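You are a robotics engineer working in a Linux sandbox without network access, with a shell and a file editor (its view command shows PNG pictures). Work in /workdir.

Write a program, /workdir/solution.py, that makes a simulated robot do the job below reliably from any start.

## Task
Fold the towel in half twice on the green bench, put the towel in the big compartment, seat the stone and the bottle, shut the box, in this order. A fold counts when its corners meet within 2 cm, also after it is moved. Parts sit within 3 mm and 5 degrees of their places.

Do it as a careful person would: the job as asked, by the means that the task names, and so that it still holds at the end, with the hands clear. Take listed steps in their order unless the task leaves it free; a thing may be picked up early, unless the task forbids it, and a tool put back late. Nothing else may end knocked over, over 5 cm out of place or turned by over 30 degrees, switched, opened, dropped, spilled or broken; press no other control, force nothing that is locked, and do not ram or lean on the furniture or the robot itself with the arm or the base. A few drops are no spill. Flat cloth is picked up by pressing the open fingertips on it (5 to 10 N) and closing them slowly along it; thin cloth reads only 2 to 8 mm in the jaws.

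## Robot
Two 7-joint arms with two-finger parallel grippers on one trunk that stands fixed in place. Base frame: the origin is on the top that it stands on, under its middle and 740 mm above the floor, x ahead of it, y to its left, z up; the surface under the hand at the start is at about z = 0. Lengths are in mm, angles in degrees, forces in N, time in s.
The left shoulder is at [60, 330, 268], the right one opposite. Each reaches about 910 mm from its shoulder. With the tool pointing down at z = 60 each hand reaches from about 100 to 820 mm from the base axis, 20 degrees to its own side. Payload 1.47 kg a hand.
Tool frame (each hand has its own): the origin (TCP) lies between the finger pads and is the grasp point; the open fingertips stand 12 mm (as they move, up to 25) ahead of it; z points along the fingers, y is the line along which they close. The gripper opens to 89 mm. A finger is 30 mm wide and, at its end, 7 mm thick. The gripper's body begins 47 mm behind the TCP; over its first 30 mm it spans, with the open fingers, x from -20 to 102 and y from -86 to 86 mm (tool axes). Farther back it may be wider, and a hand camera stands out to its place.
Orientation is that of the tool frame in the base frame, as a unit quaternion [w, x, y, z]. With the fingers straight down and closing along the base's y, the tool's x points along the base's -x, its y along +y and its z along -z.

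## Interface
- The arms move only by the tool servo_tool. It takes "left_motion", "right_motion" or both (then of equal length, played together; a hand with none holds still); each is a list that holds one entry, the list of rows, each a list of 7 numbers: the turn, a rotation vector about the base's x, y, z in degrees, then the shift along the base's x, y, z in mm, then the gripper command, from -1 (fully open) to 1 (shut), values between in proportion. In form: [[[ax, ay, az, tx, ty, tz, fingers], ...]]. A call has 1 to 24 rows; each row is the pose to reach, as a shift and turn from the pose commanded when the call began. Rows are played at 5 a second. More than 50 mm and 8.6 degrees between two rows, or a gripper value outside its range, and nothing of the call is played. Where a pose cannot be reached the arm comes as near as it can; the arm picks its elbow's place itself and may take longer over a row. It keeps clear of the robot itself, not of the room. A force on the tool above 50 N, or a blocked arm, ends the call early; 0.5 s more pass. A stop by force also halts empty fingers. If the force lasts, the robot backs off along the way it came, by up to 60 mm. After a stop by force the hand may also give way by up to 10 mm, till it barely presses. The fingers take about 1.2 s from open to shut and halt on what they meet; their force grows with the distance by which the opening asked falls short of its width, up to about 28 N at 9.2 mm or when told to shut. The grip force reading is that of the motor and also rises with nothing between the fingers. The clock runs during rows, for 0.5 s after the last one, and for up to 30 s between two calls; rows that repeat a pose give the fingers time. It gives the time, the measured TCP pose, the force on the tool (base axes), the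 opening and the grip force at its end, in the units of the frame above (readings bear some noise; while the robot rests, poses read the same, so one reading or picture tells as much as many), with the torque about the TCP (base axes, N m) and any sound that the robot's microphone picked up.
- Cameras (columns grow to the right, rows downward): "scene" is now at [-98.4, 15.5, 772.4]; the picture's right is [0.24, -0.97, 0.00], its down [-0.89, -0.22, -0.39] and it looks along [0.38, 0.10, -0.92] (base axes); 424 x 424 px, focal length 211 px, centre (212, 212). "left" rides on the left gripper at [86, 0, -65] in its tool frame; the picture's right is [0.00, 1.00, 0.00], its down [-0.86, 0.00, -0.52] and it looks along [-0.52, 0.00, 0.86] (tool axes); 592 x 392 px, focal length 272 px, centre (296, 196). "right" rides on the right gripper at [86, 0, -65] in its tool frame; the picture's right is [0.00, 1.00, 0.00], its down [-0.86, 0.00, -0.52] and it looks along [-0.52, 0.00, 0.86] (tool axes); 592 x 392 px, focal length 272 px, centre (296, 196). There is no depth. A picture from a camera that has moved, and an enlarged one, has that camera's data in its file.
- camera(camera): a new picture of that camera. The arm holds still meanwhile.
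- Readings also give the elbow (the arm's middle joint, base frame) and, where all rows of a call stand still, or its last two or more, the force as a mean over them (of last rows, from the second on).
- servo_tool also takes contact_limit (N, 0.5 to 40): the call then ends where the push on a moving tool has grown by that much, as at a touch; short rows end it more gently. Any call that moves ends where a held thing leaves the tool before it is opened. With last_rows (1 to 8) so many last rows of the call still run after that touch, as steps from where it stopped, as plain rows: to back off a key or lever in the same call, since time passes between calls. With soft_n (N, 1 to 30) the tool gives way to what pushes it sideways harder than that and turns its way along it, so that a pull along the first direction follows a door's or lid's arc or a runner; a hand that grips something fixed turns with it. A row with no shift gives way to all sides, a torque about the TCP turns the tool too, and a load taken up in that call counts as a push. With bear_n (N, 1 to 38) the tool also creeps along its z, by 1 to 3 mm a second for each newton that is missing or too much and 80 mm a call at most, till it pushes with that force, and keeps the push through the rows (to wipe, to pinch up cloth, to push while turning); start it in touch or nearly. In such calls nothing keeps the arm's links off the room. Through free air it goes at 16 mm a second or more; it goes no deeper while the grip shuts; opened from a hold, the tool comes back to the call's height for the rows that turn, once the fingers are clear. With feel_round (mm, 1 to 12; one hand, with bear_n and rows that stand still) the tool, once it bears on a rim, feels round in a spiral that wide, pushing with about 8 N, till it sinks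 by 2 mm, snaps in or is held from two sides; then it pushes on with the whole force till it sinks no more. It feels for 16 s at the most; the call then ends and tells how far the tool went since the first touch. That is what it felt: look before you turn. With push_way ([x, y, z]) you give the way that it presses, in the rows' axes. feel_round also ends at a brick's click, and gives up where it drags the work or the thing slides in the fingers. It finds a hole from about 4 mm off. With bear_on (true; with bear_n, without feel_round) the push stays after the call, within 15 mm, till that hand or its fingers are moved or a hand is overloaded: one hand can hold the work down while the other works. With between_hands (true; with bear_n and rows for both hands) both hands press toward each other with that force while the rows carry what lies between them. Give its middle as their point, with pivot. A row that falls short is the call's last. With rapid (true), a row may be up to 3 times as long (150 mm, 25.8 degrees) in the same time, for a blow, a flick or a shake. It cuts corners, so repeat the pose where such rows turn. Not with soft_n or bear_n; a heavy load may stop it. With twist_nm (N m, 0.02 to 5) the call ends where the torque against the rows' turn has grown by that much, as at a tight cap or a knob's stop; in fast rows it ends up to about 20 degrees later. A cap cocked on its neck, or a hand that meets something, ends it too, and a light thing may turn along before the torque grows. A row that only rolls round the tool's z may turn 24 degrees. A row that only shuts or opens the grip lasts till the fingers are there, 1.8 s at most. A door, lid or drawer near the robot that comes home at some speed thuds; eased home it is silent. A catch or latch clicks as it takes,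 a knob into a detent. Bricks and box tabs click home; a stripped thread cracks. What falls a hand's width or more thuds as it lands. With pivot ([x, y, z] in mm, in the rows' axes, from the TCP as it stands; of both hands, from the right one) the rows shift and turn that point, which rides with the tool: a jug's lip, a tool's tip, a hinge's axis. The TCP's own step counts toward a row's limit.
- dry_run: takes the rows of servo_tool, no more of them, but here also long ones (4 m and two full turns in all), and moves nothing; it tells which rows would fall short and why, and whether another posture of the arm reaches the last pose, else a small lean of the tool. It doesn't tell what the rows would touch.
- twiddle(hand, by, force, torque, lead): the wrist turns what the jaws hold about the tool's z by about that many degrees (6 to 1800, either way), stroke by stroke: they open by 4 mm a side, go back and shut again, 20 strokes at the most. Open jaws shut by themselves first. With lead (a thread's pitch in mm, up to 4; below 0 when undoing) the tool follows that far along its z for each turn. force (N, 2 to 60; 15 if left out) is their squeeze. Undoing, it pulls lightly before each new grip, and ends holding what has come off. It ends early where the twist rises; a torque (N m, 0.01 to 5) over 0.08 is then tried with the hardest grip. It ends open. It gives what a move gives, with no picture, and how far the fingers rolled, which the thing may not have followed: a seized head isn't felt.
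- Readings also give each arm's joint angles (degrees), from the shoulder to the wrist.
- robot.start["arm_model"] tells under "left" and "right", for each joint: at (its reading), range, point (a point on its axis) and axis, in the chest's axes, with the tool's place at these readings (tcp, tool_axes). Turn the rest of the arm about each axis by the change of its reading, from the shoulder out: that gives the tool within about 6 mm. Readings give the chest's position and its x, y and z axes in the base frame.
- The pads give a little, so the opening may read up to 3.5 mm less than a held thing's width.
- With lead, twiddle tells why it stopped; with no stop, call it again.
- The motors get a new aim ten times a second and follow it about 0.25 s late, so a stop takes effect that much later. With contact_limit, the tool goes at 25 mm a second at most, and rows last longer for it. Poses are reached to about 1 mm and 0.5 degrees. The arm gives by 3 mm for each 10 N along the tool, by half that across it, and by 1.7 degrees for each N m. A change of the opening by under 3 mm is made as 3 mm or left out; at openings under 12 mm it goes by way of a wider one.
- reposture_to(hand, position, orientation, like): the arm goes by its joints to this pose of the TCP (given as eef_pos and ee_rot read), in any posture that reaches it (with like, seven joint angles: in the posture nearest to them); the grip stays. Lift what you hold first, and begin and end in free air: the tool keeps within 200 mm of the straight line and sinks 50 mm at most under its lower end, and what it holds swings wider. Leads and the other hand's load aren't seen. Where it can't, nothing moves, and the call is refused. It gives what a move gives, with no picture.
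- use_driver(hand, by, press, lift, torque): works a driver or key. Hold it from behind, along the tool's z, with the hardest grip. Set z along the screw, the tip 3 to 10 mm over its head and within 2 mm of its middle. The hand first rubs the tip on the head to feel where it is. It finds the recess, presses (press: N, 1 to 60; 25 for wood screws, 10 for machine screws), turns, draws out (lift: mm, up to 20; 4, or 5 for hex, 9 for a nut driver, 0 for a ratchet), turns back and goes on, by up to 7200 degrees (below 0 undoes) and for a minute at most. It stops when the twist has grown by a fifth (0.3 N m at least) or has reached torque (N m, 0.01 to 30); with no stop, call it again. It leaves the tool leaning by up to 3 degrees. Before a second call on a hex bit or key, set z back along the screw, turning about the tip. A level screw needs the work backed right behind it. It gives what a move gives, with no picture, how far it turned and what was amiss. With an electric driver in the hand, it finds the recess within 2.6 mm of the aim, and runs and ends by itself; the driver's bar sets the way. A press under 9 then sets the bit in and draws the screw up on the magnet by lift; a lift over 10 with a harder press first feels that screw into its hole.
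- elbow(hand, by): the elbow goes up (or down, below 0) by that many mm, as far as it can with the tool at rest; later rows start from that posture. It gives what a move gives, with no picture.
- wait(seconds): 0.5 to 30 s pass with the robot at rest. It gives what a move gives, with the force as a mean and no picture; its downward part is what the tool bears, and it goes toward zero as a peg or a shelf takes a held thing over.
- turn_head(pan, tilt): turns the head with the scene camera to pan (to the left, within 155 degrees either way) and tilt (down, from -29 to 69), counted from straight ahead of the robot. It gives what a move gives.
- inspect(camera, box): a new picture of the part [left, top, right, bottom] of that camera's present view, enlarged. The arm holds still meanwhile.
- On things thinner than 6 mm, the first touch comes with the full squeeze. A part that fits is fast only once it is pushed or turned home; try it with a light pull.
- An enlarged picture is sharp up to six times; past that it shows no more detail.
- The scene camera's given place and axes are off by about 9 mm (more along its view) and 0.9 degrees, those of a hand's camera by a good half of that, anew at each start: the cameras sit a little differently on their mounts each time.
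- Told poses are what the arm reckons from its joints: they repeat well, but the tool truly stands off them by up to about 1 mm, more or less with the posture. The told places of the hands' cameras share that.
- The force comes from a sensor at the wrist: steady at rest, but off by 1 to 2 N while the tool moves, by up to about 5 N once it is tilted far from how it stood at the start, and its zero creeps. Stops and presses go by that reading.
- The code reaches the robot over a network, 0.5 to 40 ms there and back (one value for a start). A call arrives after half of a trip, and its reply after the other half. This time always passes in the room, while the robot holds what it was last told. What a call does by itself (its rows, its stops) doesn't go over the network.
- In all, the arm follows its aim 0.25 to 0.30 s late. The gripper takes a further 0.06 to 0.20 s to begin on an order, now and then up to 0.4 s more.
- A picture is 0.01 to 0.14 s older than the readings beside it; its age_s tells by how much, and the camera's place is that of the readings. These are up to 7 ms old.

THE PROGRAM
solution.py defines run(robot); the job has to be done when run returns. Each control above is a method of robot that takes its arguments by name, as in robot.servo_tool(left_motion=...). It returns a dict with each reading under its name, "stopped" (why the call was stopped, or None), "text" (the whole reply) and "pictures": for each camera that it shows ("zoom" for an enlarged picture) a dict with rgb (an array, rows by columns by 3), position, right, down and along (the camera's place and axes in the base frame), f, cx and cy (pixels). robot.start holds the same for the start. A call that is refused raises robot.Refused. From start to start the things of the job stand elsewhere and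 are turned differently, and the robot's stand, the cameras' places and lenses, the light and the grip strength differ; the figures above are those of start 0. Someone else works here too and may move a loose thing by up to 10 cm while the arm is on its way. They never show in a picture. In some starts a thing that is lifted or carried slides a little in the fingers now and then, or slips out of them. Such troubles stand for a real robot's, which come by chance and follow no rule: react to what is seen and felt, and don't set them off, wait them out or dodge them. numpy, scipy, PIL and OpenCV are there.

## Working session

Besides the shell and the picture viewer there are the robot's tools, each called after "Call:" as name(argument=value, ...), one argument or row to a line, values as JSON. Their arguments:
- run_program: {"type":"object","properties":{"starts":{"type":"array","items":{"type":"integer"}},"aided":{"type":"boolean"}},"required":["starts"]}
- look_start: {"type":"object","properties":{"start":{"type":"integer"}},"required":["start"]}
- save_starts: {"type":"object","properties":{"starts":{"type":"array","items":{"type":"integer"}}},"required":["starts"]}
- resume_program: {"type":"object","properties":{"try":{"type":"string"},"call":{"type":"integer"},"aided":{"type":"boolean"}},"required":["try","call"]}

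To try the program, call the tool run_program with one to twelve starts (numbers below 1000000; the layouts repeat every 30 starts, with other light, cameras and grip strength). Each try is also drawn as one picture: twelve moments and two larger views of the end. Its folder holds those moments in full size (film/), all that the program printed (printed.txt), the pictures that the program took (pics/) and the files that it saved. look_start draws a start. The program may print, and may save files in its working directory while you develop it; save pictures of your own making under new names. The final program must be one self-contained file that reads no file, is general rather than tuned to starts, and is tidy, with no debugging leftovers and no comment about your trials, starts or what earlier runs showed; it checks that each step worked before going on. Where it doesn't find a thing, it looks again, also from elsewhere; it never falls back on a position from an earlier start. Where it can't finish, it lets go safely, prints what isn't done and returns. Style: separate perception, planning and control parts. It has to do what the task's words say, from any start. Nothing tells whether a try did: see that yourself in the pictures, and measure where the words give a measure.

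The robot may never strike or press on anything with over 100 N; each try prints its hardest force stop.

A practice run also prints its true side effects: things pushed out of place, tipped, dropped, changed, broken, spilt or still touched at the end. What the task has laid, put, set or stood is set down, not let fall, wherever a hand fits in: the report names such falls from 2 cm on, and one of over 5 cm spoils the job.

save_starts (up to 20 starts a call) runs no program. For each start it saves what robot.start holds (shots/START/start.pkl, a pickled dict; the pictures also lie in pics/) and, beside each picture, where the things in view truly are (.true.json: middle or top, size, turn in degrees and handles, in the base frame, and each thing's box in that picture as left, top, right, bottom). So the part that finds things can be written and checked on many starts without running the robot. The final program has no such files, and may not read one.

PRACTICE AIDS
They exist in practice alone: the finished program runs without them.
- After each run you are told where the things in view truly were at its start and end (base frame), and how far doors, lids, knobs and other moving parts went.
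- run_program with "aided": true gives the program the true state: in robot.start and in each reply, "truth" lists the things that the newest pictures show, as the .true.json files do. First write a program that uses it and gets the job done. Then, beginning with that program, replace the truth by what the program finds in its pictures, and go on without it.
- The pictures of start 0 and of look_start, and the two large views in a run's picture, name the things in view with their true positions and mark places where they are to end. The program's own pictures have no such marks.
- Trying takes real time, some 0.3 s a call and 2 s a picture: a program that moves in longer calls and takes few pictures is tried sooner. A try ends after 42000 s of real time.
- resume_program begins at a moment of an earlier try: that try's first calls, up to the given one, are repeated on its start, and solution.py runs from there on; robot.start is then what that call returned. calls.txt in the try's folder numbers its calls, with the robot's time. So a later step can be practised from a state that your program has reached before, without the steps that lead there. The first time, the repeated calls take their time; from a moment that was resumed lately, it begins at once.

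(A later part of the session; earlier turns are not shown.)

```bash
cd /workdir && cp -r src src_v8 && cat > /tmp/p1.py <<'EOF'
import sys; sys.path.insert(0,'/workdir/dev')
from ed import *
sub('e_arm.py','175, 118, 175, 181,','175, 118, 175, 170,')
sub('j_folder.py','''    FOUR_LAYERS, TIP_REACHES = (3.75, 8.0), ((14.5, 14.5), (18.5, 9.0), (9.0, 18.5))
''','''    FOUR_LAYERS, TIP_REACHES = (3.65, 8.0), np.array([(14.5, 14.5), (18.5, 9.0), (9.0, 18.5)])
''')
sub('j_folder.py','self.failed_bites, self.shifts_made, self.bare = [], 0, 0.0','self.failed_bites, self.shifts_made = [], 0')
between('j_folder.py','    def _check_tips(','    def _aim_pinch(','''    def _check_tips(self, stroke, stack, floor, leeway=0.0):
        """Feels whether all four layers reach to the stack's corner."""
        tw("tips", stack)
        for ahead, aside in self.TIP_REACHES + leeway:
            thickness = self._feel(placed(stack, ahead - 7.0, stroke.side * (aside - 15.0)), floor) - leeway / 20
            note("FELT", stroke.side, floor, thickness)
            if self.FOUR_LAYERS[0] < thickness < self.FOUR_LAYERS[1]:
                break
        else:
            self.station = None
        self._glide([self._at_height(90.0)], 20.0)
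        peek2("felt", self); felt(stack, thickness)
        if not self.FOUR_LAYERS[0] < thickness < self.FOUR_LAYERS[1]:
            raise Trouble("the corners of the towel do not meet")

    def _aim_stow(self, course):
        """Checks both folds before the stack is taken up. Returns the frames for the bite."""
        stroke, guess = course.stroke, stack_at(course.carry[0][0], course.stroke)
        stack = self._find_stack(stroke, guess, 0.0)
        if norm(stack - guess) > 12:
            raise Trouble("the towel is not where it was")
        bare = max((placed(stack, ahead, aside * stroke.side) for ahead, aside in ((-16, 0), (-16, 30), (10, -26), (35, -26))),
                   key=lambda frame: min(self.planner.room.clearance(frame[:2]), 30.0))
        self._check_tips(stroke, stack, self._feel(bare, 0.0), leeway=2.5)
        bite = stroke.frames(stack, STACK_BITE[0])[0]
        self._hover(bite, BITES["stow"], 75.0)
        return placed(bite, np.median(self._see(self.hands[0]).edge(bite, (-15, 15))[:, 0]) + STACK_BITE[0])[None]

''')
between('j_folder.py','    def _check_tips(','    def _aim_stow(','''    def _check_tips(self, stroke, stack, floor, leeway=0.0):
        """Feels whether all four layers reach to the stack's corner."""
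        spots = (placed(stack, ahead - 7.0, stroke.side * (aside - 15.0)) for ahead, aside in self.TIP_REACHES + leeway)
        tw("tips", stack)
        meet = any(self.FOUR_LAYERS[0] + leeway / 20 < self._feel(spot, floor) < self.FOUR_LAYERS[1] for spot in spots)
        self._glide([self._at_height(90.0)], 20.0)
        peek2("felt", self); felt(stack)
        if not meet:
            self.station = None
            raise Trouble("the corners of the towel do not meet")

''')
sub('j_folder.py','''        self._glide([PAT.state(frame[None], 0.0, self.state[0, 3]), over], 20.0, settle=2)
''','''        height = max(self.state[0, 3], over[0, 3])
        self._glide([self._at_height(height), PAT.state(frame[None], 0.0, height), over], 20.0, settle=2)
''')
sub('j_folder.py','''        height = self._tip_height() - floor
        self._glide([over], 20.0)
        return height
''','''        felt = self._tip_height() - floor
        note("FEEL", floor, felt); _S["feel"] = felt
        self._glide([over], 20.0)
        return felt
''')
sub('j_folder.py','peek2("felt", self); felt(stack)','peek2("felt", self); hfelt(stack)')
sub('j_folder.py','''        self._check_tips(stroke, stack, BOX_FLOOR)
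''','''        ledge = placed(station, 12.0, -29.5 * stroke.side)
        top = self.planner.box.height if self.planner.box.distance(ledge) > -BOX_WALL else INSERT_TOP
        self._check_tips(stroke, stack, BOX_FLOOR + self._feel(ledge, top))
''')
sub('g_strokes.py','''                onward = self._passing(stance, [(placed(frames, 12.0, 4.0 * stroke.side), height, -12.0, 3.0) for height in (12.0, 90.0)])
''','''                onward = self._passing(stance, [(placed(frames, 12.0, aside * stroke.side), height, -12.0, 3.0) for aside, height in ((4, 12), (-25, 85))])
''')
sub('d_towel.py','''    def corner_near(self, point, inward, reach):
        """The corner that lies near a point and opens about that way, or None."""
        return next((corner for corner in self.corners if corner.merit > 0.1
''','''    def corner_near(self, point, inward, reach, merit):
        """The corner of at least that merit which lies near a point and opens about that way, or None."""
        return next((corner for corner in self.corners if corner.merit > merit
''')
sub('j_folder.py','corner_near(tip[:2], tip[2], 15.0)','corner_near(tip[:2], tip[2], 15.0, 0.1)')
sub('j_folder.py','corner_near(tips[:2], tips[2], 80.0)','corner_near(tips[:2], tips[2], 80.0, 0.4)')
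sub('g_strokes.py','''        return poise(stance, stroke.frames(frames, along), height, tilts, self.room, opening)
''','''        if stroke is HALVE and key == HALVE.way[SIGHTING]:
            tilts = TILTS[::2]
        return poise(stance, stroke.frames(frames, along), height, tilts, self.room, opening)
''')
sub('g_strokes.py','HALF_SIDE, HOLDER_GRIP = TOWEL_SIDE / 2, (16.0, 19.5)\n','HALF_SIDE, HOLDER_GRIP = TOWEL_SIDE / 2, (16.0, 19.5)\nSIGHTING = 4  # the point on the way of a halving from which the hands look at the corners on the bench\n')
sub('j_folder.py','self._glide(states[1:5], 22.0, settle=1)','self._glide(states[1:SIGHTING + 1], 22.0, settle=1)')
between('j_folder.py','    def _spread_from_air(','    def _halve(','''    def _spread_from_air(self, hand, top):
        """Draws out on the bench a towel that hangs from a hand near `top`."""
        course = self.planner.spreading(hand, top, self.loose)
        if course is None:
            raise Trouble("there is no room to lay the towel down")
        self.place.steer(hand, course.stance[0].pose(course.carry[0][0]))
        self.stance, self.state = course.stance, course.carry[0]
        self._lift(course)
        return self._spread(course)

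''')
sub('g_strokes.py','''    def _course(self, hold, stance, carry, loose):
''','''    def spreading(self, hand, top, loose):
        """A course that lays down a towel which hangs from a hand near `top`, or None."""
        stance = (Jaw(hand, SIDES[hand]),)
        for facing, tilt in itertools.product((180.0, 135.0, 225.0), (20.0, 0.0, 40.0, -20.0)):
            state = np.array([[*top[:2], facing, 420.0, tilt]])
            joints = postures_at(stance, state)
            if arm_margin(hand, joints[hand], self.room, 3.0) > 0 and (course := self.onward(SPREAD, stance, [state], joints, loose, dread=20.0)):
                return course
        return None

    def _course(self, hold, stance, carry, loose):
''')
EOF
python3 /tmp/p1.py && cat >> dev/cloth.py <<'EOF'
def hfelt(stack):
    D = tw('felt', stack); HIST.append(f"{D[5] if D else ''}~{_S['feel']:.2f}")
EOF
echo "LIMIT = 3600" > dev/e75.py; sh dev/b.sh dev/cloth.py dev/e75.py; python3 dev/chk.py; grep -n "_feel" -A12 src/j_folder.py | sed -n 1,16p; cat src/i_parts.py
```

```text
117:    def _feel(self, frame, floor):
118-        """Pats a spot with the shut fingertips. Returns how far over the height `floor` they come to rest."""
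119-        over = PAT.state(frame[None], 0.0, floor + 24.0)
120-        height = max(self.state[0, 3], over[0, 3])
121-        self._glide([self._at_height(height), PAT.state(frame[None], 0.0, height), over], 20.0, settle=2)
122-        self._glide([self._at_height(floor + 4.0)], 6.0, contact_limit=4.0)
123-        self._play([self._at_height(self._tip_height())] * 7, bear_n=PAT.force)
124-        felt = self._tip_height() - floor
125-        note("FEEL", floor, felt); _S["feel"] = felt
126-        self._glide([over], 20.0)
127-        return felt
128-
129-    def _find_stack(self, stroke, guess, floor):
--
139:        meet = any(self.FOUR_LAYERS[0] + leeway / 20 < self._feel(spot, floor) < self.FOUR_LAYERS[1] for spot in spots)
140-        self._glide([self._at_height(90.0)], 20.0)


class Packer:
    """Handles the stone, the bottle and the lid."""

    def __init__(self, place):
        self.place, self.arms, self.eyes = place, place.arms, place.eyes
        self.hand = self.name = self.hold = self.width = self.first_fit = None

    @property
    def held(self):
        return Thing(self.name, self.arms.pose(self.hand).then(self.hold))

    @property
    def holding(self):
        return self.name is not None and -4.0 < self.arms.width(self.hand) - self.width < 3.0

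    def _check_grip(self):
        if not self.holding:
            raise Trouble(f"the {self.name} is not in the fingers")

    def _approach(self, name, plan):
        """Takes a hand over a thing till a look from there bears out where it is. Returns the carry."""
        place = self.place
        for _ in range(4):
            before = place.things[name]
            carry = plan(before)
            if carry is None:
                raise Trouble(f"no hand gets at the {name}")
            place.rest(other(carry.hand))
            place.rise(carry.hand)
            self.arms.grip({carry.hand: min(carry.width + FINGER_ROOM, FULL_OPENING)})
            place.travel(carry.hand, before.pose.then(carry.grip).shifted(HOVER[name] * UP))
            if before.floor > 0:
                return carry
            if not place.recognise(self.eyes.look(carry.hand), before):
                place.measure(name)
            elif norm(place.things[name].centre - before.centre) < 8 and (
                    abs(wrap(place.things[name].yaw - before.yaw)) < 8 or name == "bottle" and before.upright):
                if name == "bottle" and before.upright:
                    place.things[name].pose.axes = before.pose.axes
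                return carry
        raise Trouble(f"the {name} is not seen clearly from above")

    def _take(self, name, plan):
        """Takes a thing as `plan(thing)` says and brings it over its goal, which is returned."""
        arms, carry = self.arms, self._approach(name, plan)
        hand, thing = carry.hand, self.place.things[name]
        arms.settle(hand, thing.pose.then(carry.grip).shifted(42.0 * UP))
        arms.shift(hand, -42.0 * UP, step=6.0, contact_limit=6.0)
        if arms.pose(hand).point[2] - thing.pose.then(carry.grip).point[2] > 8.0:
            raise Trouble(f"the fingers met something beside the {name}")
        self.hand, self.name, self.width = hand, name, carry.width
        self.hold = carry.grip.inverse()
        arms.grip({hand: 0.0})
        self.hold.point[[0, 2]] = arms.pose(hand).inward(thing.pose.point)[[0, 2]]
        self._check_grip()
        self.first_fit = fit_held(self.eyes.look(hand), arms.pose(hand), self.held)
        arms.shift(hand, HOVER[name] * UP, step=20.0)
        self._check_grip()
        self.place.travel(hand, carry.goal.then(carry.grip).shifted(HOVER[name] * UP), self.held)
        return carry.goal

    def _look_at_hold(self):
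        """Takes into account how the thing has slid in the fingers. Returns the picture."""
        self._check_grip()
        view, tool = self.eyes.look(self.hand), self.arms.pose(self.hand)
        slide = fit_held(view, tool, self.held, self.first_fit) - self.first_fit
        across_view = np.cross(slide[:3], unit(tool.inward(view.pose.point) - self.hold.point))
        if norm(across_view) > 0.7 or norm(slide[:3]) > 3.0 or norm(slide[3:]) > (0.6 if self.name == "lid" else 2.5):
            note("SLID", slide)
            self.hold = slid(self.hold, slide)
        return view

    def _height_over(self, goal):
        self._check_grip()
        return self.held.pose.point[2] - goal.point[2]

    def _poise(self, goal, height):
        self.arms.settle(self.hand, goal.then(self.hold.inverse()).shifted(height * UP))

    def _lower(self, goal, beyond=6.0):
        """Brings the thing straight down towards `goal` till it touches."""
        self.arms.shift(self.hand, -(self._height_over(goal) + beyond) * UP, step=3.0, contact_limit=4.0)

    def _aim_at_pocket(self, goal):
        """Looks at the box from where the hand is. Returns the goal, moved as the box is seen to lie, or None."""
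        known, view = self.place.things["box"], self._look_at_hold()
        box = known if self.name == "lid" else fit_pocket(view, known, self.held)
        if box is None:
            return None
        note("box again", box.centre - known.centre, box.yaw - known.yaw)
        self.place.things["box"] = box
        return box.pose.then(known.pose.inverse().then(goal))

    def _press_home(self, goal):
        """Feels for the seat if the thing bears on its rim, and presses it all the way down."""
        arms, hand = self.arms, self.hand
        rim = (HULLS["box"][:, 2].max() if self.name == "lid" else INSERT_TOP) - goal.point[2]
        for pushes_left in (2, 1, 0):
            height = self._height_over(goal)
            note("high", height, arms.force(hand), self.held.pose.point - goal.point)
            if height < (1.0 if pushes_left else 2.5):
                return
            if height > rim + 2.5 or not pushes_left:
                raise Trouble(f"the {self.name} does not go into its place")
            way = {"feel_round": 4.0} if height > rim - 3.0 and pushes_left == 2 else {"soft_n": 1.5}
            arms.play({hand: [arms.aim[hand]] * 8}, bear_n=10.0, push_way=[0.0, 0.0, -1.0], **way)

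    def _let_go(self):
        arms, hand, thing = self.arms, self.hand, self.held
        rest = standing if thing.upright or thing.name != "bottle" else lying
        self.place.things[self.name] = Thing(self.name, rest(thing.centre, thing.yaw, max(thing.floor, 0.0) * self.holding))
        self.name = None
        arms.grip({hand: min(arms.width(hand) + 9.0, FULL_OPENING)})
        arms.shift(hand, np.clip(190.0 - arms.aim[hand].point[2], 1.0, HOVER[thing.name]) * UP, step=30.0)

    def _set_down(self, goal):
        self._look_at_hold()
        self._poise(goal, 36.0)
        self._lower(goal, 15.0)
        self._let_go()

    def free_hand(self):
        """After a mishap: sets down on a free spot what is still held, or else notes where it was lost."""
        place, arms, hand = self.place, self.arms, self.hand
        for _ in range(3):
            if not self.holding:
                break
            try:
                arms.shift(hand, max(HOVER[self.name] + 10 - self.held.floor, 1.0) * UP, step=20.0)
                grip = self.hold.inverse()
                carries = (best_goal(self.name, hand, grip, self.width, goals, costs, place.room)
                           for goals, costs in handy_poses(self.held, place.things["box"], place.room))
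                goal = next((carry.goal for carry in carries if carry), place.things[self.name].pose)
                place.travel(hand, goal.then(grip).shifted(HOVER[self.name] * UP), self.held)
                self._set_down(goal)
            except Trouble:
                continue
        if self.holding:
            self._lower(standing(self.held.centre, 0.0))
        if self.name:
            self._let_go()

    def _sits(self, name):
        """Whether a look from above shows the thing in its seat."""
        box = self.place.things["box"]
        seat = Thing(name, seat_poses(name, box)[0])
        view = self.place.look_at(at_height(box.centre, 40.0))
        if name == "lid":
            lid, support = fit_thing([view], "shut box", (*box.centre, box.yaw))
            return support > 0.8 and looks_right(view, Thing(name, lid.pose.at(seat.floor)))
        if self.place.recognise(view, box):
            seat = Thing(name, seat_poses(name, self.place.things["box"])[0])
        top = HULLS[name][HULLS[name][:, 2] == HULLS[name][:, 2].max()]
        shares = [share_of(view, "stone" if name == "stone" else "towel", seat.pose.outward(top * [part, part, 1])) for part in (0.3, 0.6)]
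        return min(shares) > 0.7

    def put_aside(self, name, plan):
        """Moves a thing to the spot that `plan(thing)` finds for it."""
        try:
            self._set_down(self._take(name, plan))
        finally:
            self.free_hand()

    def seat(self, name):
        """One try at taking a thing from where it lies into its place in the box."""
        place = self.place

        def to_seat(thing):
            return plan_seating(thing, place.things["box"], place.room)

        for _ in range(3):
            if to_seat(place.measure(name)):
                break
            self.put_aside(name, lambda thing: plan_relay(thing, place.things["box"], place.room))
        place.measure("box")
        try:
            goal = self._aim_at_pocket(self._take(name, to_seat))
            if goal is None:
                raise Trouble("the box is not where it was")
            self._poise(goal, 36.0)
            goal = self._aim_at_pocket(goal) or goal
            self._poise(goal, 20.0)
            self._lower(goal)
            self._press_home(goal)
            self._let_go()
        finally:
            self.free_hand()
        if not self._sits(name):
            raise Trouble(f"the {name} is not seen in its place")
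```

Call:
run_program(
  starts=[150,151,152,153,154,155,156,157,158,159,160,161],
  aided=true,
)

```text
start 150: the program ran to its end; ended at 764 s after 496 calls; force stops 0; side effects: none; picture: runs/191_start150/film.png
truly, at the start (base frame, mm): towel middle [200.0, 112.0, 16.0], its own corners [[180.0, 106.0, 1.0], [164.0, 37.0, 12.0], [151.0, 84.0, 24.0], [236.0, 231.0, 1.0]], 26% lying open; green bench top [274.0, 112.0, 0.0], turned -90.0 degrees; big compartment top [255.0, -162.0, 6.0], turned -37.0 degrees; cleaning kit box middle [273.0, -138.0, 31.0], turned -37.0 degrees; oilstone middle [38.0, 120.0, 13.0], turned 157.0 degrees; dropper bottle middle [71.0, 542.0, 23.0], turned 163.0 degrees; kit box lid middle [284.0, 424.0, 20.0], turned -29.0 degrees
truly, at the end (base frame, mm): towel middle [255.0, -175.0, 11.0], its own corners [[248.0, -82.0, 7.0], [240.0, -73.0, 17.0], [232.0, -79.0, 7.0], [240.0, -72.0, 7.0]], 26% lying open; green bench top [274.0, 112.0, 0.0], turned -90.0 degrees; big compartment top [255.0, -164.0, 6.0], turned -37.0 degrees; cleaning kit box middle [274.0, -139.0, 31.0], turned -37.0 degrees; kit box lid middle [272.0, -139.0, 76.0], turned -37.0 degrees; red plug middle [93.0, -855.0, 7.0], turned 0.0 degrees
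!stone is not in fingers|!no hand gets at stone|!stopped in row 5 (left han|!stopped (left hand): held |!stopped in row 5 (left han|halve|8|flip|18|16~4.36|17~3.92|stow|!stopped in row 5 (right ha|!stopped (right hand): held|stone|bottle|lid|16|20|min

start 151: the program ran to its end; ended at 2474 s after 1484 calls; force stops 0; side effects: none; picture: runs/191_start151/film.png
truly, at the start (base frame, mm): towel middle [238.0, -217.0, 16.0], its own corners [[220.0, -220.0, 1.0], [170.0, -253.0, 15.0], [188.0, -258.0, 22.0], [314.0, -128.0, 1.0]], 28% lying open; green bench top [283.0, -219.0, 0.0], turned -91.0 degrees; cleaning kit box middle [173.0, -586.0, 31.0], turned -38.0 degrees; oilstone middle [55.0, -127.0, 13.0], turned 38.0 degrees; dropper bottle middle [93.0, -24.0, 23.0], turned -137.0 degrees; kit box lid middle [391.0, 21.0, 20.0], turned 170.0 degrees
truly, at the end (base frame, mm): towel middle [317.0, -4.0, 4.0], its own corners [[383.0, 69.0, 6.0], [384.0, 77.0, 4.0], [390.0, 67.0, 1.0], [382.0, 72.0, 1.0]], 26% lying open; green bench top [283.0, -219.0, 0.0], turned -91.0 degrees; big compartment top [154.0, -611.0, 6.0], turned -38.0 degrees; cleaning kit box middle [173.0, -586.0, 31.0], turned -38.0 degrees; oilstone middle [55.0, -127.0, 13.0], turned 38.0 degrees; dropper bottle middle [93.0, -24.0, 23.0], turned -137.0 degrees; kit box lid middle [457.0, -695.0, 20.0], turned 95.0 degrees
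Not done: fold the towel and put it in the box; seat the stone; seat the bottle; shut the box (its folds did not come out neat).
halve|7|flip|34|34~0.14|!corners of T do not meet|spread|halve|10|flip|12|shift|shift|shift|shift|shift|shift|shift|shift|shift|shift|shift|shift|shift|shift|shift|shift|shift|shift|shift|shift|shift|shift|shift|shift|shift|shift|shift|shift|shift|shift|shift|shift|shift|shift|shift|shift|shift|shift|shift|shift|shift|shift|shift|!its folds did not come out|12|58|min

start 152: the program ran to its end; ended at 1459 s after 943 calls; force stops 1, the hardest at 75 N; side effects: none; picture: runs/191_start152/film.png
truly, at the start (base frame, mm): towel middle [263.0, -210.0, 16.0], its own corners [[285.0, -199.0, 1.0], [306.0, -176.0, 23.0], [284.0, -136.0, 14.0], [218.0, -295.0, 1.0]], 28% lying open; green bench top [126.0, -187.0, 0.0], turned 89.0 degrees; big compartment top [328.0, 191.0, 6.0], turned 164.0 degrees; cleaning kit box middle [320.0, 162.0, 31.0], turned 164.0 degrees; oilstone middle [425.0, -170.0, 13.0], turned -143.0 degrees; dropper bottle middle [346.0, -352.0, 23.0], turned -98.0 degrees; kit box lid middle [41.0, -532.0, 20.0], turned 89.0 degrees
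truly, at the end (base frame, mm): towel middle [230.0, -103.0, 16.0], its own corners [[350.0, -57.0, 3.0], [339.0, -194.0, 1.0], [155.0, -93.0, 1.0], [169.0, -37.0, 15.0]], 43% lying open; green bench top [126.0, -187.0, 0.0], turned 89.0 degrees; big compartment top [269.0, 194.0, 6.0], turned 165.0 degrees; cleaning kit box middle [261.0, 164.0, 31.0], turned 165.0 degrees; oilstone middle [323.0, -641.0, 13.0], turned 37.0 degrees; dropper bottle middle [326.0, -502.0, 23.0], turned -8.0 degrees; kit box lid middle [41.0, -532.0, 20.0], turned 89.0 degrees
Not done: fold the towel and put it in the box; seat the stone; seat the bottle; shut the box (no clear way for the left arm).
shift|halve|7|flip|10|!stopped in row 8 (right ha|10~4.99|!T did not come down flat|spread|spread|halve|20|shift|flip|18|19~3.80|!T is jammed between finger|25~4.01|!T is jammed between finger|25~3.15|!corners of T do not meet|spread|spread|spread|spread|spread|spread|spread|!no clear way for left arm|!no clear way for left arm|!no clear way for left arm|!no clear way for left arm|!no clear way for left arm|!no clear way for left arm|!no clear way for left arm|!no clear way for left arm|!no clear way for left arm|!no clear way for left arm|!no clear way for left arm|!no clear way for left arm|!no clear way for left arm|!no clear way for left arm|!no clear way for left arm|!no clear way for left arm|!no clear way for left arm|!no clear way for left arm|!no clear way for left arm|!no clear way for left arm|!no clear way for left arm|!no clear way for left arm|!no clear way for left arm|!no clear way for left arm|!no clear way for left arm|!no clear way for left arm|!no clear way for left arm|!no clear way for left arm|!no clear way for left arm|!no clear way for left arm|!no clear way for left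 arm|!no clear way for left arm|!no clear way for left arm|!no clear way for left arm|!no clear way for left arm|!no clear way for left arm|!no clear way for left arm|!no clear way for left arm|!no clear way for left arm|!no clear way for left arm|!no clear way for left arm|!no clear way for left arm|!no clear way for left arm|!no clear way for left arm|!no clear way for left arm|!no clear way for left arm|!no clear way for left arm|!no clear way for left arm|!no clear way for left arm|!no clear way for left arm|!no clear way for left arm|!no clear way for left arm|!no clear way for left arm|!no clear way for left arm|!no clear way for left arm|!no clear way for left arm|232|48|min

start 153: the program ran to its end; ended at 1857 s after 1116 calls; force stops 0; side effects: none; picture: runs/191_start153/film.png
truly, at the start (base frame, mm): towel middle [317.0, -187.0, 16.0], its own corners [[339.0, -185.0, 1.0], [356.0, -121.0, 7.0], [337.0, -122.0, 7.0], [261.0, -284.0, 1.0]], 29% lying open; green bench top [196.0, -212.0, 0.0], turned 95.0 degrees; big compartment top [252.0, 51.0, 6.0], turned -15.0 degrees; cleaning kit box middle [260.0, 81.0, 31.0], turned -15.0 degrees; oilstone middle [355.0, -324.0, 13.0], turned -89.0 degrees; dropper bottle middle [453.0, -502.0, 23.0], turned -139.0 degrees; kit box lid middle [170.0, -620.0, 20.0], turned -135.0 degrees
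truly, at the end (base frame, mm): towel middle [358.0, -200.0, 13.0], its own corners [[230.0, -135.0, 2.0], [461.0, -145.0, 7.0], [420.0, -151.0, 13.0], [238.0, -268.0, 11.0]], 47% lying open; green bench top [196.0, -212.0, 0.0], turned 95.0 degrees; big compartment top [245.0, 53.0, 6.0], turned -14.0 degrees; cleaning kit box middle [253.0, 83.0, 31.0], turned -14.0 degrees; oilstone middle [461.0, -675.0, 13.0], turned -89.0 degrees; dropper bottle middle [453.0, -502.0, 23.0], turned -139.0 degrees; kit box lid middle [170.0, -620.0, 20.0], turned -135.0 degrees
shift|halve|5|flip|10|10~4.80|!T is jammed between finger|10~4.49|30~3.13|!corners of T do not meet|spread|spread|spread|spread|spread|!T is not in fingers|spread|!T is not in fingers|!T is not in fingers|!T is not in fingers|!T is not in fingers|spread|spread|spread|spread|spread|spread|spread|!T is not in fingers|spread|spread|spread|spread|spread|spread|spread|spread|255|62|min

start 154: the program ran to its end; ended at 1764 s after 1075 calls; force stops 0; side effects: none; picture: runs/191_start154/film.png
truly, at the start (base frame, mm): towel middle [258.0, -100.0, 17.0], its own corners [[274.0, -101.0, 1.0], [311.0, -44.0, 6.0], [302.0, -35.0, 6.0], [199.0, -192.0, 1.0]], 26% lying open; green bench top [172.0, -148.0, 0.0], turned 93.0 degrees; big compartment top [274.0, 177.0, 6.0], turned -132.0 degrees; cleaning kit box middle [297.0, 156.0, 31.0], turned -132.0 degrees; oilstone middle [435.0, -209.0, 13.0], turned 27.0 degrees; dropper bottle middle [230.0, -328.0, 23.0], turned -27.0 degrees; kit box lid middle [255.0, -597.0, 20.0], turned 80.0 degrees
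truly, at the end (base frame, mm): towel middle [271.0, -149.0, 13.0], its own corners [[264.0, -149.0, 2.0], [354.0, -243.0, 1.0], [382.0, -74.0, 5.0], [192.0, -96.0, 20.0]], 45% lying open; green bench top [172.0, -148.0, 0.0], turned 93.0 degrees; big compartment top [274.0, 177.0, 6.0], turned -132.0 degrees; cleaning kit box middle [297.0, 156.0, 31.0], turned -132.0 degrees; oilstone middle [-5.0, -643.0, 13.0], turned -18.0 degrees; dropper bottle middle [23.0, -537.0, 23.0], turned -118.0 degrees; kit box lid middle [207.0, -577.0, 20.0], turned -175.0 degrees
halve|9|flip|22|22~2.48|!corners of T do not meet|spread|spread|spread|spread|!a posture was refused: it |!out of reach|shift|halve|55|flip|66|spread|spread|halve|8|flip|21|19~4.70|17~4.26|stow|spread|spread|!corner of T was not caught|spread|spread|spread|220|62|min

start 155: the program ran to its end; ended at 686 s after 435 calls; force stops 0; side effects: none; picture: runs/191_start155/film.png
truly, at the start (base frame, mm): towel middle [252.0, 42.0, 18.0], its own corners [[270.0, 50.0, 1.0], [282.0, 113.0, 26.0], [289.0, 98.0, 42.0], [212.0, -70.0, 1.0]], 26% lying open; green bench top [150.0, 38.0, 0.0], turned 96.0 degrees; big compartment top [295.0, 355.0, 6.0], turned -2.0 degrees; cleaning kit box middle [296.0, 386.0, 31.0], turned -2.0 degrees; oilstone middle [411.0, -6.0, 13.0], turned 31.0 degrees; dropper bottle middle [413.0, -352.0, 23.0], turned 126.0 degrees; kit box lid middle [335.0, -181.0, 20.0], turned 97.0 degrees
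truly, at the end (base frame, mm): towel middle [426.0, -259.0, 4.0], its own corners [[509.0, -204.0, 6.0], [508.0, -194.0, 1.0], [507.0, -198.0, 3.0], [509.0, -197.0, 5.0]], 27% lying open; green bench top [150.0, 38.0, 0.0], turned 96.0 degrees; big compartment top [295.0, 355.0, 6.0], turned -2.0 degrees; cleaning kit box middle [296.0, 386.0, 31.0], turned -2.0 degrees; oilstone middle [297.0, 586.0, 13.0], turned 165.0 degrees; kit box lid middle [183.0, -194.0, 20.0], turned 64.0 degrees
Not done: fold the towel and put it in the box; seat the stone; seat the bottle; shut the box (the hands do not get at the towel).
!lid is not in fingers|!stopped in row 6 (left han|halve|4|flip|11|!hands do not get at T|!hands do not get at T|!hands do not get at T|!hands do not get at T|!hands do not get at T|!hands do not get at T|!hands do not get at T|!hands do not get at T|11|17|min

start 156: the program ran to its end; ended at 929 s after 586 calls; force stops 1, the hardest at 50 N; side effects: none; picture: runs/191_start156/film.png
truly, at the start (base frame, mm): towel middle [362.0, -228.0, 15.0], its own corners [[379.0, -208.0, 1.0], [401.0, -161.0, 12.0], [402.0, -211.0, 26.0], [313.0, -344.0, 1.0]], 28% lying open; green bench top [199.0, -209.0, 0.0], turned 96.0 degrees; big compartment top [193.0, 124.0, 6.0], turned -162.0 degrees; cleaning kit box middle [203.0, 95.0, 31.0], turned -162.0 degrees; oilstone middle [477.0, -340.0, 13.0], turned -31.0 degrees; dropper bottle middle [473.0, -469.0, 23.0], turned -20.0 degrees; kit box lid middle [307.0, -517.0, 20.0], turned 172.0 degrees
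truly, at the end (base frame, mm): towel middle [182.0, 124.0, 12.0], its own corners [[140.0, 30.0, 10.0], [141.0, 45.0, 7.0], [164.0, 46.0, 7.0], [137.0, 32.0, 7.0]], 26% lying open; green bench top [199.0, -209.0, 0.0], turned 96.0 degrees; big compartment top [193.0, 124.0, 6.0], turned -162.0 degrees; cleaning kit box middle [203.0, 95.0, 31.0], turned -162.0 degrees; kit box lid middle [203.0, 94.0, 76.0], turned -162.0 degrees
!stopped in row 4 (right ha|!bottle is not in fingers|!corner of T was not caught|spread|halve|29|flip|33|33~4.15|30~3.90|stow|stone|bottle|lid|30|30|min

start 157: the program ran to its end; ended at 2491 s after 1476 calls; force stops 0; side effects: none; picture: runs/191_start157/film.png
truly, at the start (base frame, mm): towel middle [245.0, 151.0, 14.0], its own corners [[224.0, 144.0, 1.0], [199.0, 108.0, 24.0], [198.0, 90.0, 19.0], [312.0, 257.0, 1.0]], 29% lying open; green bench top [304.0, 104.0, 0.0], turned -94.0 degrees; big compartment top [284.0, -271.0, 6.0], turned -39.0 degrees; cleaning kit box middle [303.0, -247.0, 31.0], turned -39.0 degrees; oilstone middle [70.0, 151.0, 13.0], turned 37.0 degrees; kit box lid middle [407.0, 464.0, 20.0], turned -141.0 degrees
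truly, at the end (base frame, mm): towel middle [398.0, 127.0, 4.0], its own corners [[433.0, 37.0, 12.0], [421.0, 35.0, 1.0], [436.0, 30.0, 3.0], [433.0, 33.0, 10.0]], 26% lying open; green bench top [304.0, 104.0, 0.0], turned -94.0 degrees; big compartment top [284.0, -271.0, 6.0], turned -39.0 degrees; cleaning kit box middle [303.0, -247.0, 31.0], turned -39.0 degrees; oilstone middle [70.0, 151.0, 13.0], turned 37.0 degrees; kit box lid middle [490.0, 517.0, 20.0], turned 68.0 degrees; red plug middle [64.0, -849.0, 7.0], turned -4.0 degrees
Not done: fold the towel and put it in the box; seat the stone; seat the bottle; shut the box (its folds did not come out neat).
!hem of T was lost|halve|5|!T is jammed between finger|flip|17|shift|shift|shift|shift|shift|shift|shift|shift|shift|shift|shift|shift|shift|shift|shift|shift|shift|shift|shift|shift|shift|shift|shift|shift|shift|shift|shift|shift|shift|shift|shift|shift|shift|shift|shift|shift|shift|shift|shift|shift|shift|shift|shift|shift|shift|shift|!its folds did not come out|16|57|min

start 158: the program ran to its end; ended at 658 s after 440 calls; force stops 0; side effects: none; picture: runs/191_start158/film.png
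truly, at the start (base frame, mm): towel middle [220.0, -145.0, 15.0], its own corners [[241.0, -145.0, 1.0], [281.0, -96.0, 4.0], [270.0, -136.0, 23.0], [138.0, -231.0, 1.0]], 28% lying open; green bench top [175.0, -183.0, 0.0], turned 95.0 degrees; big compartment top [188.0, 89.0, 6.0], turned 7.0 degrees; cleaning kit box middle [184.0, 120.0, 31.0], turned 7.0 degrees; oilstone middle [387.0, -29.0, 13.0], turned -171.0 degrees; dropper bottle middle [503.0, -595.0, 23.0], turned -45.0 degrees; kit box lid middle [301.0, -436.0, 20.0], turned 86.0 degrees
truly, at the end (base frame, mm): towel middle [181.0, 81.0, 12.0], its own corners [[247.0, 156.0, 11.0], [235.0, 142.0, 7.0], [244.0, 158.0, 7.0], [250.0, 158.0, 9.0]], 25% lying open; green bench top [175.0, -183.0, 0.0], turned 95.0 degrees; big compartment top [188.0, 89.0, 6.0], turned 7.0 degrees; cleaning kit box middle [184.0, 120.0, 31.0], turned 7.0 degrees; kit box lid middle [185.0, 120.0, 76.0], turned 6.0 degrees
!stopped (right hand): held|shift|halve|6|flip|15|15~4.40|22~3.89|stow|stone|bottle|!a posture was refused: it |lid|22|18|min

start 159: the program ran to its end; ended at 1964 s after 1195 calls; force stops 0; side effects: none; picture: runs/191_start159/film.png
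truly, at the start (base frame, mm): towel middle [295.0, -204.0, 19.0], its own corners [[319.0, -198.0, 1.0], [331.0, -134.0, 28.0], [317.0, -149.0, 35.0], [276.0, -322.0, 1.0]], 28% lying open; green bench top [158.0, -168.0, 0.0], turned 96.0 degrees; big compartment top [235.0, 107.0, 6.0], turned -118.0 degrees; cleaning kit box middle [263.0, 93.0, 31.0], turned -118.0 degrees; oilstone middle [426.0, -408.0, 13.0], turned 169.0 degrees; dropper bottle middle [289.0, -273.0, 23.0], turned 132.0 degrees; kit box lid middle [243.0, -575.0, 20.0], turned 97.0 degrees
truly, at the end (base frame, mm): towel middle [391.0, -299.0, 5.0], its own corners [[424.0, -185.0, 6.0], [451.0, -190.0, 1.0], [486.0, -480.0, 6.0], [480.0, -220.0, 1.0]], 41% lying open; green bench top [158.0, -168.0, 0.0], turned 96.0 degrees; big compartment top [235.0, 107.0, 6.0], turned -118.0 degrees; cleaning kit box middle [263.0, 93.0, 31.0], turned -118.0 degrees; oilstone middle [-33.0, -652.0, 13.0], turned 79.0 degrees; dropper bottle middle [-47.0, -515.0, 23.0], turned 176.0 degrees; kit box lid middle [160.0, -627.0, 20.0], turned 98.0 degrees
spread|spread|halve|8|shift|flip|49|50~1.33|!corners of T do not meet|spread|spread|spread|!T is not in fingers|spread|spread|spread|spread|spread|spread|spread|spread|spread|spread|spread|spread|spread|spread|spread|spread|spread|spread|spread|!hem of T was lost|halve|42|301|69|min

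start 160: the program ran to its end; ended at 643 s after 418 calls; force stops 0; side effects: none; picture: runs/191_start160/film.png
truly, at the start (base frame, mm): towel middle [313.0, -142.0, 18.0], its own corners [[331.0, -134.0, 1.0], [345.0, -89.0, 25.0], [344.0, -82.0, 29.0], [264.0, -241.0, 1.0]], 26% lying open; green bench top [162.0, -165.0, 0.0], turned 87.0 degrees; big compartment top [221.0, 153.0, 6.0], turned -110.0 degrees; cleaning kit box middle [250.0, 142.0, 31.0], turned -110.0 degrees; oilstone middle [295.0, -299.0, 13.0], turned -113.0 degrees; dropper bottle middle [298.0, -406.0, 23.0], turned -178.0 degrees; kit box lid middle [95.0, -567.0, 20.0], turned -38.0 degrees
truly, at the end (base frame, mm): towel middle [216.0, 146.0, 12.0], its own corners [[302.0, 190.0, 11.0], [290.0, 193.0, 7.0], [307.0, 191.0, 7.0], [312.0, 190.0, 8.0]], 26% lying open; green bench top [162.0, -165.0, 0.0], turned 87.0 degrees; big compartment top [222.0, 146.0, 6.0], turned -110.0 degrees; cleaning kit box middle [251.0, 135.0, 31.0], turned -110.0 degrees; oilstone middle [320.0, 69.0, 21.0], turned -111.0 degrees; dropper bottle middle [353.0, 151.0, 31.0], turned 157.0 degrees; kit box lid middle [251.0, 134.0, 76.0], turned 70.0 degrees
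halve|13|flip|16|15~4.31|22~3.79|stow|!stone is not in fingers|stone|!bottle does not go into it|bottle|lid|22|17|min

start 161: the program ran to its end; ended at 505 s after 323 calls; force stops 0; side effects: none; picture: runs/191_start161/film.png
truly, at the start (base frame, mm): towel middle [198.0, -188.0, 17.0], its own corners [[172.0, -194.0, 1.0], [156.0, -264.0, 21.0], [151.0, -234.0, 22.0], [273.0, -93.0, 1.0]], 25% lying open; green bench top [269.0, -220.0, 0.0], turned -92.0 degrees; cleaning kit box middle [259.0, -557.0, 31.0], turned 26.0 degrees; oilstone middle [17.0, -143.0, 13.0], turned -98.0 degrees; dropper bottle middle [27.0, 167.0, 23.0], turned 43.0 degrees; kit box lid middle [225.0, 62.0, 20.0], turned 89.0 degrees
truly, at the end (base frame, mm): towel middle [267.0, -579.0, 12.0], its own corners [[356.0, -621.0, 9.0], [350.0, -609.0, 7.0], [368.0, -603.0, 14.0], [368.0, -583.0, 17.0]], 27% lying open; green bench top [269.0, -220.0, 0.0], turned -92.0 degrees; big compartment top [273.0, -584.0, 6.0], turned 26.0 degrees; cleaning kit box middle [259.0, -557.0, 31.0], turned 26.0 degrees; oilstone middle [17.0, -143.0, 13.0], turned -98.0 degrees; dropper bottle middle [27.0, 167.0, 23.0], turned 43.0 degrees; kit box lid middle [471.0, 225.0, 20.0], turned 74.0 degrees
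Not done: fold the towel and put it in the box; seat the stone; seat the bottle; shut the box (the towel is not in view).
!hem of T stands across fin|!hem of T stands across fin|halve|30|flip|25|25~3.83|41~1.76|!corners of T do not meet|!T is not in view|!T is not in view|!T is not in view|!T is not in view|!T is not in view|!T is not in view|!T is not in view|41|18|min
```

```bash
cd /workdir && grep -h "COURSE" runs/191_start151/log.txt | cut -c1-260 | sed -n 5,14p; echo; grep -h "COURSE" runs/191_start157/log.txt | cut -c1-260 | sed -n 3,8p; tail -5 runs/191_start155/log.txt | cut -c1-200; ls runs/191_start151/s*.pkl | head -12; ls runs/191_start155/s*.pkl runs/191_start157/s*.pkl | head -24; ls -t dev/*.py | head -30; cat dev/off.py
```

```text
[301 437s] COURSE Stroke(kind='pinch', offsets=(-3.0,), width=0.0, length=300.0) (Jaw(hand='right', side=-1, lean=0.0),) 54.01 [[522.0, -277.0, -94.0]] [440. 110. 165.]
[401 595s] COURSE Stroke(kind='flip', offsets=(75.0,), width=150.0, length=np.float64(308.1217877428542)) (Jaw(hand='left', side=-1, lean=0.0),) 13.55 [[367.0, -25.0, 80.0]] [438.4 -52.6  79.7]
[442 650s] COURSE Stroke(kind='shift', offsets=(0.0,), width=300.0, length=300.0) (Jaw(hand='right', side=-1, lean=0.0),) 14.45 [[413.0, 187.0, 266.0]] [383.3 156.7 266.4]
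[468 695s] COURSE Stroke(kind='shift', offsets=(0.0,), width=300.0, length=300.0) (Jaw(hand='right', side=-1, lean=0.0),) 14.37 [[385.0, 156.0, 266.0]] [354.7 126.1 266.4]
[494 739s] COURSE Stroke(kind='shift', offsets=(0.0,), width=300.0, length=300.0) (Jaw(hand='right', side=-1, lean=0.0),) 14.37 [[354.0, 126.0, 267.0]] [384.3  95.9 267.4]
[518 782s] COURSE Stroke(kind='shift', offsets=(0.0,), width=300.0, length=300.0) (Jaw(hand='right', side=-1, lean=0.0),) 14.37 [[384.0, 97.0, 267.0]] [353.7  66.8 267.3]
[542 824s] COURSE Stroke(kind='shift', offsets=(0.0,), width=300.0, length=300.0) (Jaw(hand='right', side=-1, lean=0.0),) 14.37 [[354.0, 66.0, 267.0]] [324.2  36.1 267.3]
[566 867s] COURSE Stroke(kind='shift', offsets=(0.0,), width=300.0, length=300.0) (Jaw(hand='right', side=-1, lean=0.0),) 14.37 [[324.0, 37.0, 267.0]] [354.3  67.  267.1]
[591 911s] COURSE Stroke(kind='shift', offsets=(0.0,), width=300.0, length=300.0) (Jaw(hand='right', side=-1, lean=0.0),) 14.37 [[355.0, 63.0, 268.0]] [324.5  33.1 267.5]
[615 956s] COURSE Stroke(kind='shift', offsets=(0.0,), width=300.0, length=300.0) (Jaw(hand='right', side=-1, lean=0.0),) 14.37 [[325.0, 33.0, 268.0]] [354.8   3.3 267.8]

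[242 376s] COURSE Stroke(kind='flip', offsets=(-75.0,), width=150.0, length=np.float64(305.74868239521527)) (Jaw(hand='left', side=1, lean=0.0),) 32.74 [[435.0, 244.0, -125.0]] [ 504.3  212.5 -124.5]
[284 442s] COURSE Stroke(kind='shift', offsets=(0.0,), width=300.0, length=300.0) (Jaw(hand='right', side=-1, lean=0.0),) 33.46 [[304.0, 59.0, -303.0]] [ 333.6   88.8 -302.7]
[309 486s] COURSE Stroke(kind='shift', offsets=(0.0,), width=300.0, length=300.0) (Jaw(hand='right', side=-1, lean=0.0),) 33.43 [[335.0, 87.0, -302.0]] [ 364.8  117.5 -302.4]
[336 531s] COURSE Stroke(kind='shift', offsets=(0.0,), width=300.0, length=300.0) (Jaw(hand='right', side=-1, lean=0.0),) 33.43 [[363.0, 118.0, -302.0]] [ 392.6   87.8 -302.4]
[363 577s] COURSE Stroke(kind='shift', offsets=(0.0,), width=300.0, length=300.0) (Jaw(hand='right', side=-1, lean=0.0),) 33.44 [[396.0, 92.0, -302.0]] [ 365.6  122.4 -301.6]
[390 623s] COURSE Stroke(kind='shift', offsets=(0.0,), width=300.0, length=300.0) (Jaw(hand='right', side=-1, lean=0.0),) 33.43 [[367.0, 122.0, -302.0]] [ 337.2   92.4 -302.2]
[421 662s] TROUBLE the hands do not get at the towel
[434 679s] folded? [4.9 8.3] 0.99
[434 679s] TOWEL seen flip top 16 [[-9,-4,6],[1,-2,1],[-3,-1,3],[-2,-3,5]] 5 11
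[434 679s] TROUBLE the hands do not get at the towel
[435 686s] TOWEL end top 16 [[509,-204,6],[508,-194,1],[507,-198,3],[509,-197,5]] 5 11
runs/191_start151/s052.pkl
runs/191_start151/s1021.pkl
runs/191_start151/s1047.pkl
runs/191_start151/s1073.pkl
runs/191_start151/s1100.pkl
runs/191_start151/s1124.pkl
runs/191_start151/s1151.pkl
runs/191_start151/s1177.pkl
runs/191_start151/s1201.pkl
runs/191_start151/s1225.pkl
runs/191_start151/s1252.pkl
runs/191_start151/s126.pkl
runs/191_start155/s052.pkl
runs/191_start155/s259.pkl
runs/191_start155/s303.pkl
runs/191_start155/s343.pkl
runs/191_start155/s356.pkl
runs/191_start155/s369.pkl
runs/191_start155/s382.pkl
runs/191_start155/s395.pkl
runs/191_start155/s408.pkl
runs/191_start155/s421.pkl
runs/191_start155/s434.pkl
runs/191_start157/s054.pkl
runs/191_start157/s1018.pkl
runs/191_start157/s1045.pkl
runs/191_start157/s1072.pkl
runs/191_start157/s1099.pkl
runs/191_start157/s1124.pkl
runs/191_start157/s1149.pkl
runs/191_start157/s1176.pkl
runs/191_start157/s1201.pkl
runs/191_start157/s1226.pkl
runs/191_start157/s1251.pkl
runs/191_start157/s1278.pkl
runs/191_start157/s1303.pkl
dev/lib.py
dev/cloth.py
dev/e75.py
dev/tail.py
dev/pr.py
dev/e74.py
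dev/fq.py
dev/fb.py
dev/t7.py
dev/nop.py
dev/e73.py
dev/ortho.py
dev/pe.py
dev/fp.py
dev/vs.py
dev/e72.py
dev/e71.py
dev/sa.py
dev/e70.py
dev/e69.py
dev/e68.py
dev/fa.py
dev/e67.py
dev/fl.py
dev/t1.py
dev/e66.py
dev/hooks.py
dev/en.py
dev/e65.py
dev/var.py
from views import *
def room_of(path):
    d=pickle.load(open('/workdir/runs/'+path,'rb')); things={n:Thing(n,Pose(**p)) for n,p in d['things'].items()}
    p,n=d['wall']; return Room(Rect(**d['bench']),[(p+20*n,n)],{k:t.prism for k,t in things.items()},[]),things
```

```bash
cd /workdir && cat dev/views.py; cat > dev/t8.py <<'EOF'
import sys,glob,time; sys.path.insert(0,'/workdir/dev')
from off import *
import lib
np.set_printoptions(precision=1,suppress=True,linewidth=200)
for path in sys.argv[1:]:
    room,things=room_of(path); P=StrokePlanner(room,things['box']); print(path,things['box'].centre,things['box'].yaw)
    for side in (1,-1):
        stroke=Stroke('stow',(side*STACK_BITE[1],),HALF_SIDE)
        for stance in stroke.stances:
            fr,costs,_=P._workable(stroke,stance)
            for f,c in zip(fr,costs):
                keys=[P._poise_at(stroke,stance,f[None],key) for key in stroke.way]
                lay=[s[:,0] for s,_,_ in keys]; leaving=np.c_[placed(lay[-1],-stroke.release[1]),lay[-1][:,3:]+[60.,0]]
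                print(side,stance[0].hand,stance[0].side,f,round(c,1),[round(float(k[1][0])) for k in keys],[float(l[0,4]) for l in lay],round(way_margin(stance,postures_at(stance,lay[0]),[*lay,leaving],P.room),1))
EOF
python3 dev/t8.py 191_start151/s442.pkl 191_start157/s284.pkl 191_start155/s343.pkl
```

```text
from truth import *
import pickle,glob,sys,os
np.set_printoptions(precision=2,suppress=True,linewidth=200)
def load(f):
    d=pickle.load(open(f,'rb')); v=View(d['pic'],d['mount']); v.d=d
    v.truth={t['name']:t for t in d['truth'] or []}
    v.tool={h:Pose(np.array(p),np.array(a)) for h,(p,a,w) in d['tool'].items()}; v.width={h:w for h,(p,a,w) in d['tool'].items()}
    v.cam=d['cam']; v.file=f
    return v
def run_views(r):
    return [load(f) for f in sorted(glob.glob(f'/workdir/runs/{r}/v*.pkl'))]
def true_thing(v,n):
    t=v.truth.get(NAMES[n])
    return t and Thing(n,standing(t['centre'],t['yaw'],t['centre'][2]-t['size'][2]/2))
def save(ims,cols=3,out='/workdir/dev/m.png'):
    h=max(i.shape[0] for i in ims); w=max(i.shape[1] for i in ims)
    ims=[np.pad(i,((0,h-i.shape[0]),(0,w-i.shape[1]),(0,0))) for i in ims]
    while len(ims)%cols: ims.append(np.zeros_like(ims[0]))
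    cv2.imwrite(out,np.vstack([np.hstack(ims[i:i+cols]) for i in range(0,len(ims),cols)])[...,::-1])
191_start151/s442.pkl [ 173.1 -587.6] -37.83917593521371
1 right 1 [ 168.5 -704.3   52.2] inf [56, 33, 35, 46, 16, 19] [20.0, 20.0, 20.0, 20.0, 0.0, 0.0] 16.4
1 right 1 [ 246.3 -597.6  142.2] inf [28, 31, 38, 54, 16, 20] [0.0, 20.0, 20.0, 20.0, 0.0, 0.0] 16.3
1 right -1 [ 168.5 -704.3   52.2] 8.0 [44, 33, 35, 46, 16, 19] [0.0, 20.0, 20.0, 20.0, 0.0, 0.0] 16.8
1 right -1 [ 246.3 -597.6  142.2] inf [28, 31, 38, 54, 16, 20] [0.0, 20.0, 20.0, 20.0, 0.0, 0.0] 16.3
-1 right 1 [  61.1 -620.9   52.2] inf [54, 30, 33, 43, 14, 16] [20.0, 20.0, 20.0, 20.0, 0.0, 0.0] 13.6
-1 right 1 [ 162.9 -705.   142.2] 7.6 [29, 32, 40, 56, 18, 22] [0.0, 20.0, 20.0, 20.0, 0.0, 0.0] 18.2
-1 right -1 [  61.1 -620.9   52.2] inf [42, 30, 33, 43, 14, 16] [0.0, 20.0, 20.0, 20.0, 0.0, 0.0] 14.0
-1 right -1 [ 162.9 -705.   142.2] 7.6 [29, 32, 40, 56, 18, 22] [0.0, 20.0, 20.0, 20.0, 0.0, 0.0] 18.2
191_start157/s284.pkl [ 303.3 -246.5] -39.120734378675095
1 left 1 [ 191.2 -282.9  -39.1] inf [56, 42, 29, 27, 10, 6] [40.0, 20.0, 20.0, 0.0, 0.0, 0.0] 10.5
1 left -1 [ 191.2 -282.9  -39.1] inf [53, 42, 29, 27, 10, 6] [40.0, 20.0, 20.0, 0.0, 0.0, 0.0] -3.7
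1 left -1 [ 376.3 -258.2  140.9] 26.7 [0, 1, 20, 24, 20, 20] [20.0, 40.0, 20.0, 0.0, 0.0, 0.0] -2.0
-1 left 1 [ 277.  -177.4  -39.1] 9.0 [61, 45, 34, 31, 15, 11] [40.0, 20.0, 20.0, 0.0, 0.0, 0.0] 15.2
-1 left -1 [ 277.  -177.4  -39.1] 9.0 [56, 45, 34, 31, 15, 11] [40.0, 20.0, 20.0, 0.0, 0.0, 0.0] -0.1
191_start155/s343.pkl [296.4 385. ] -1.6386420091445928
```

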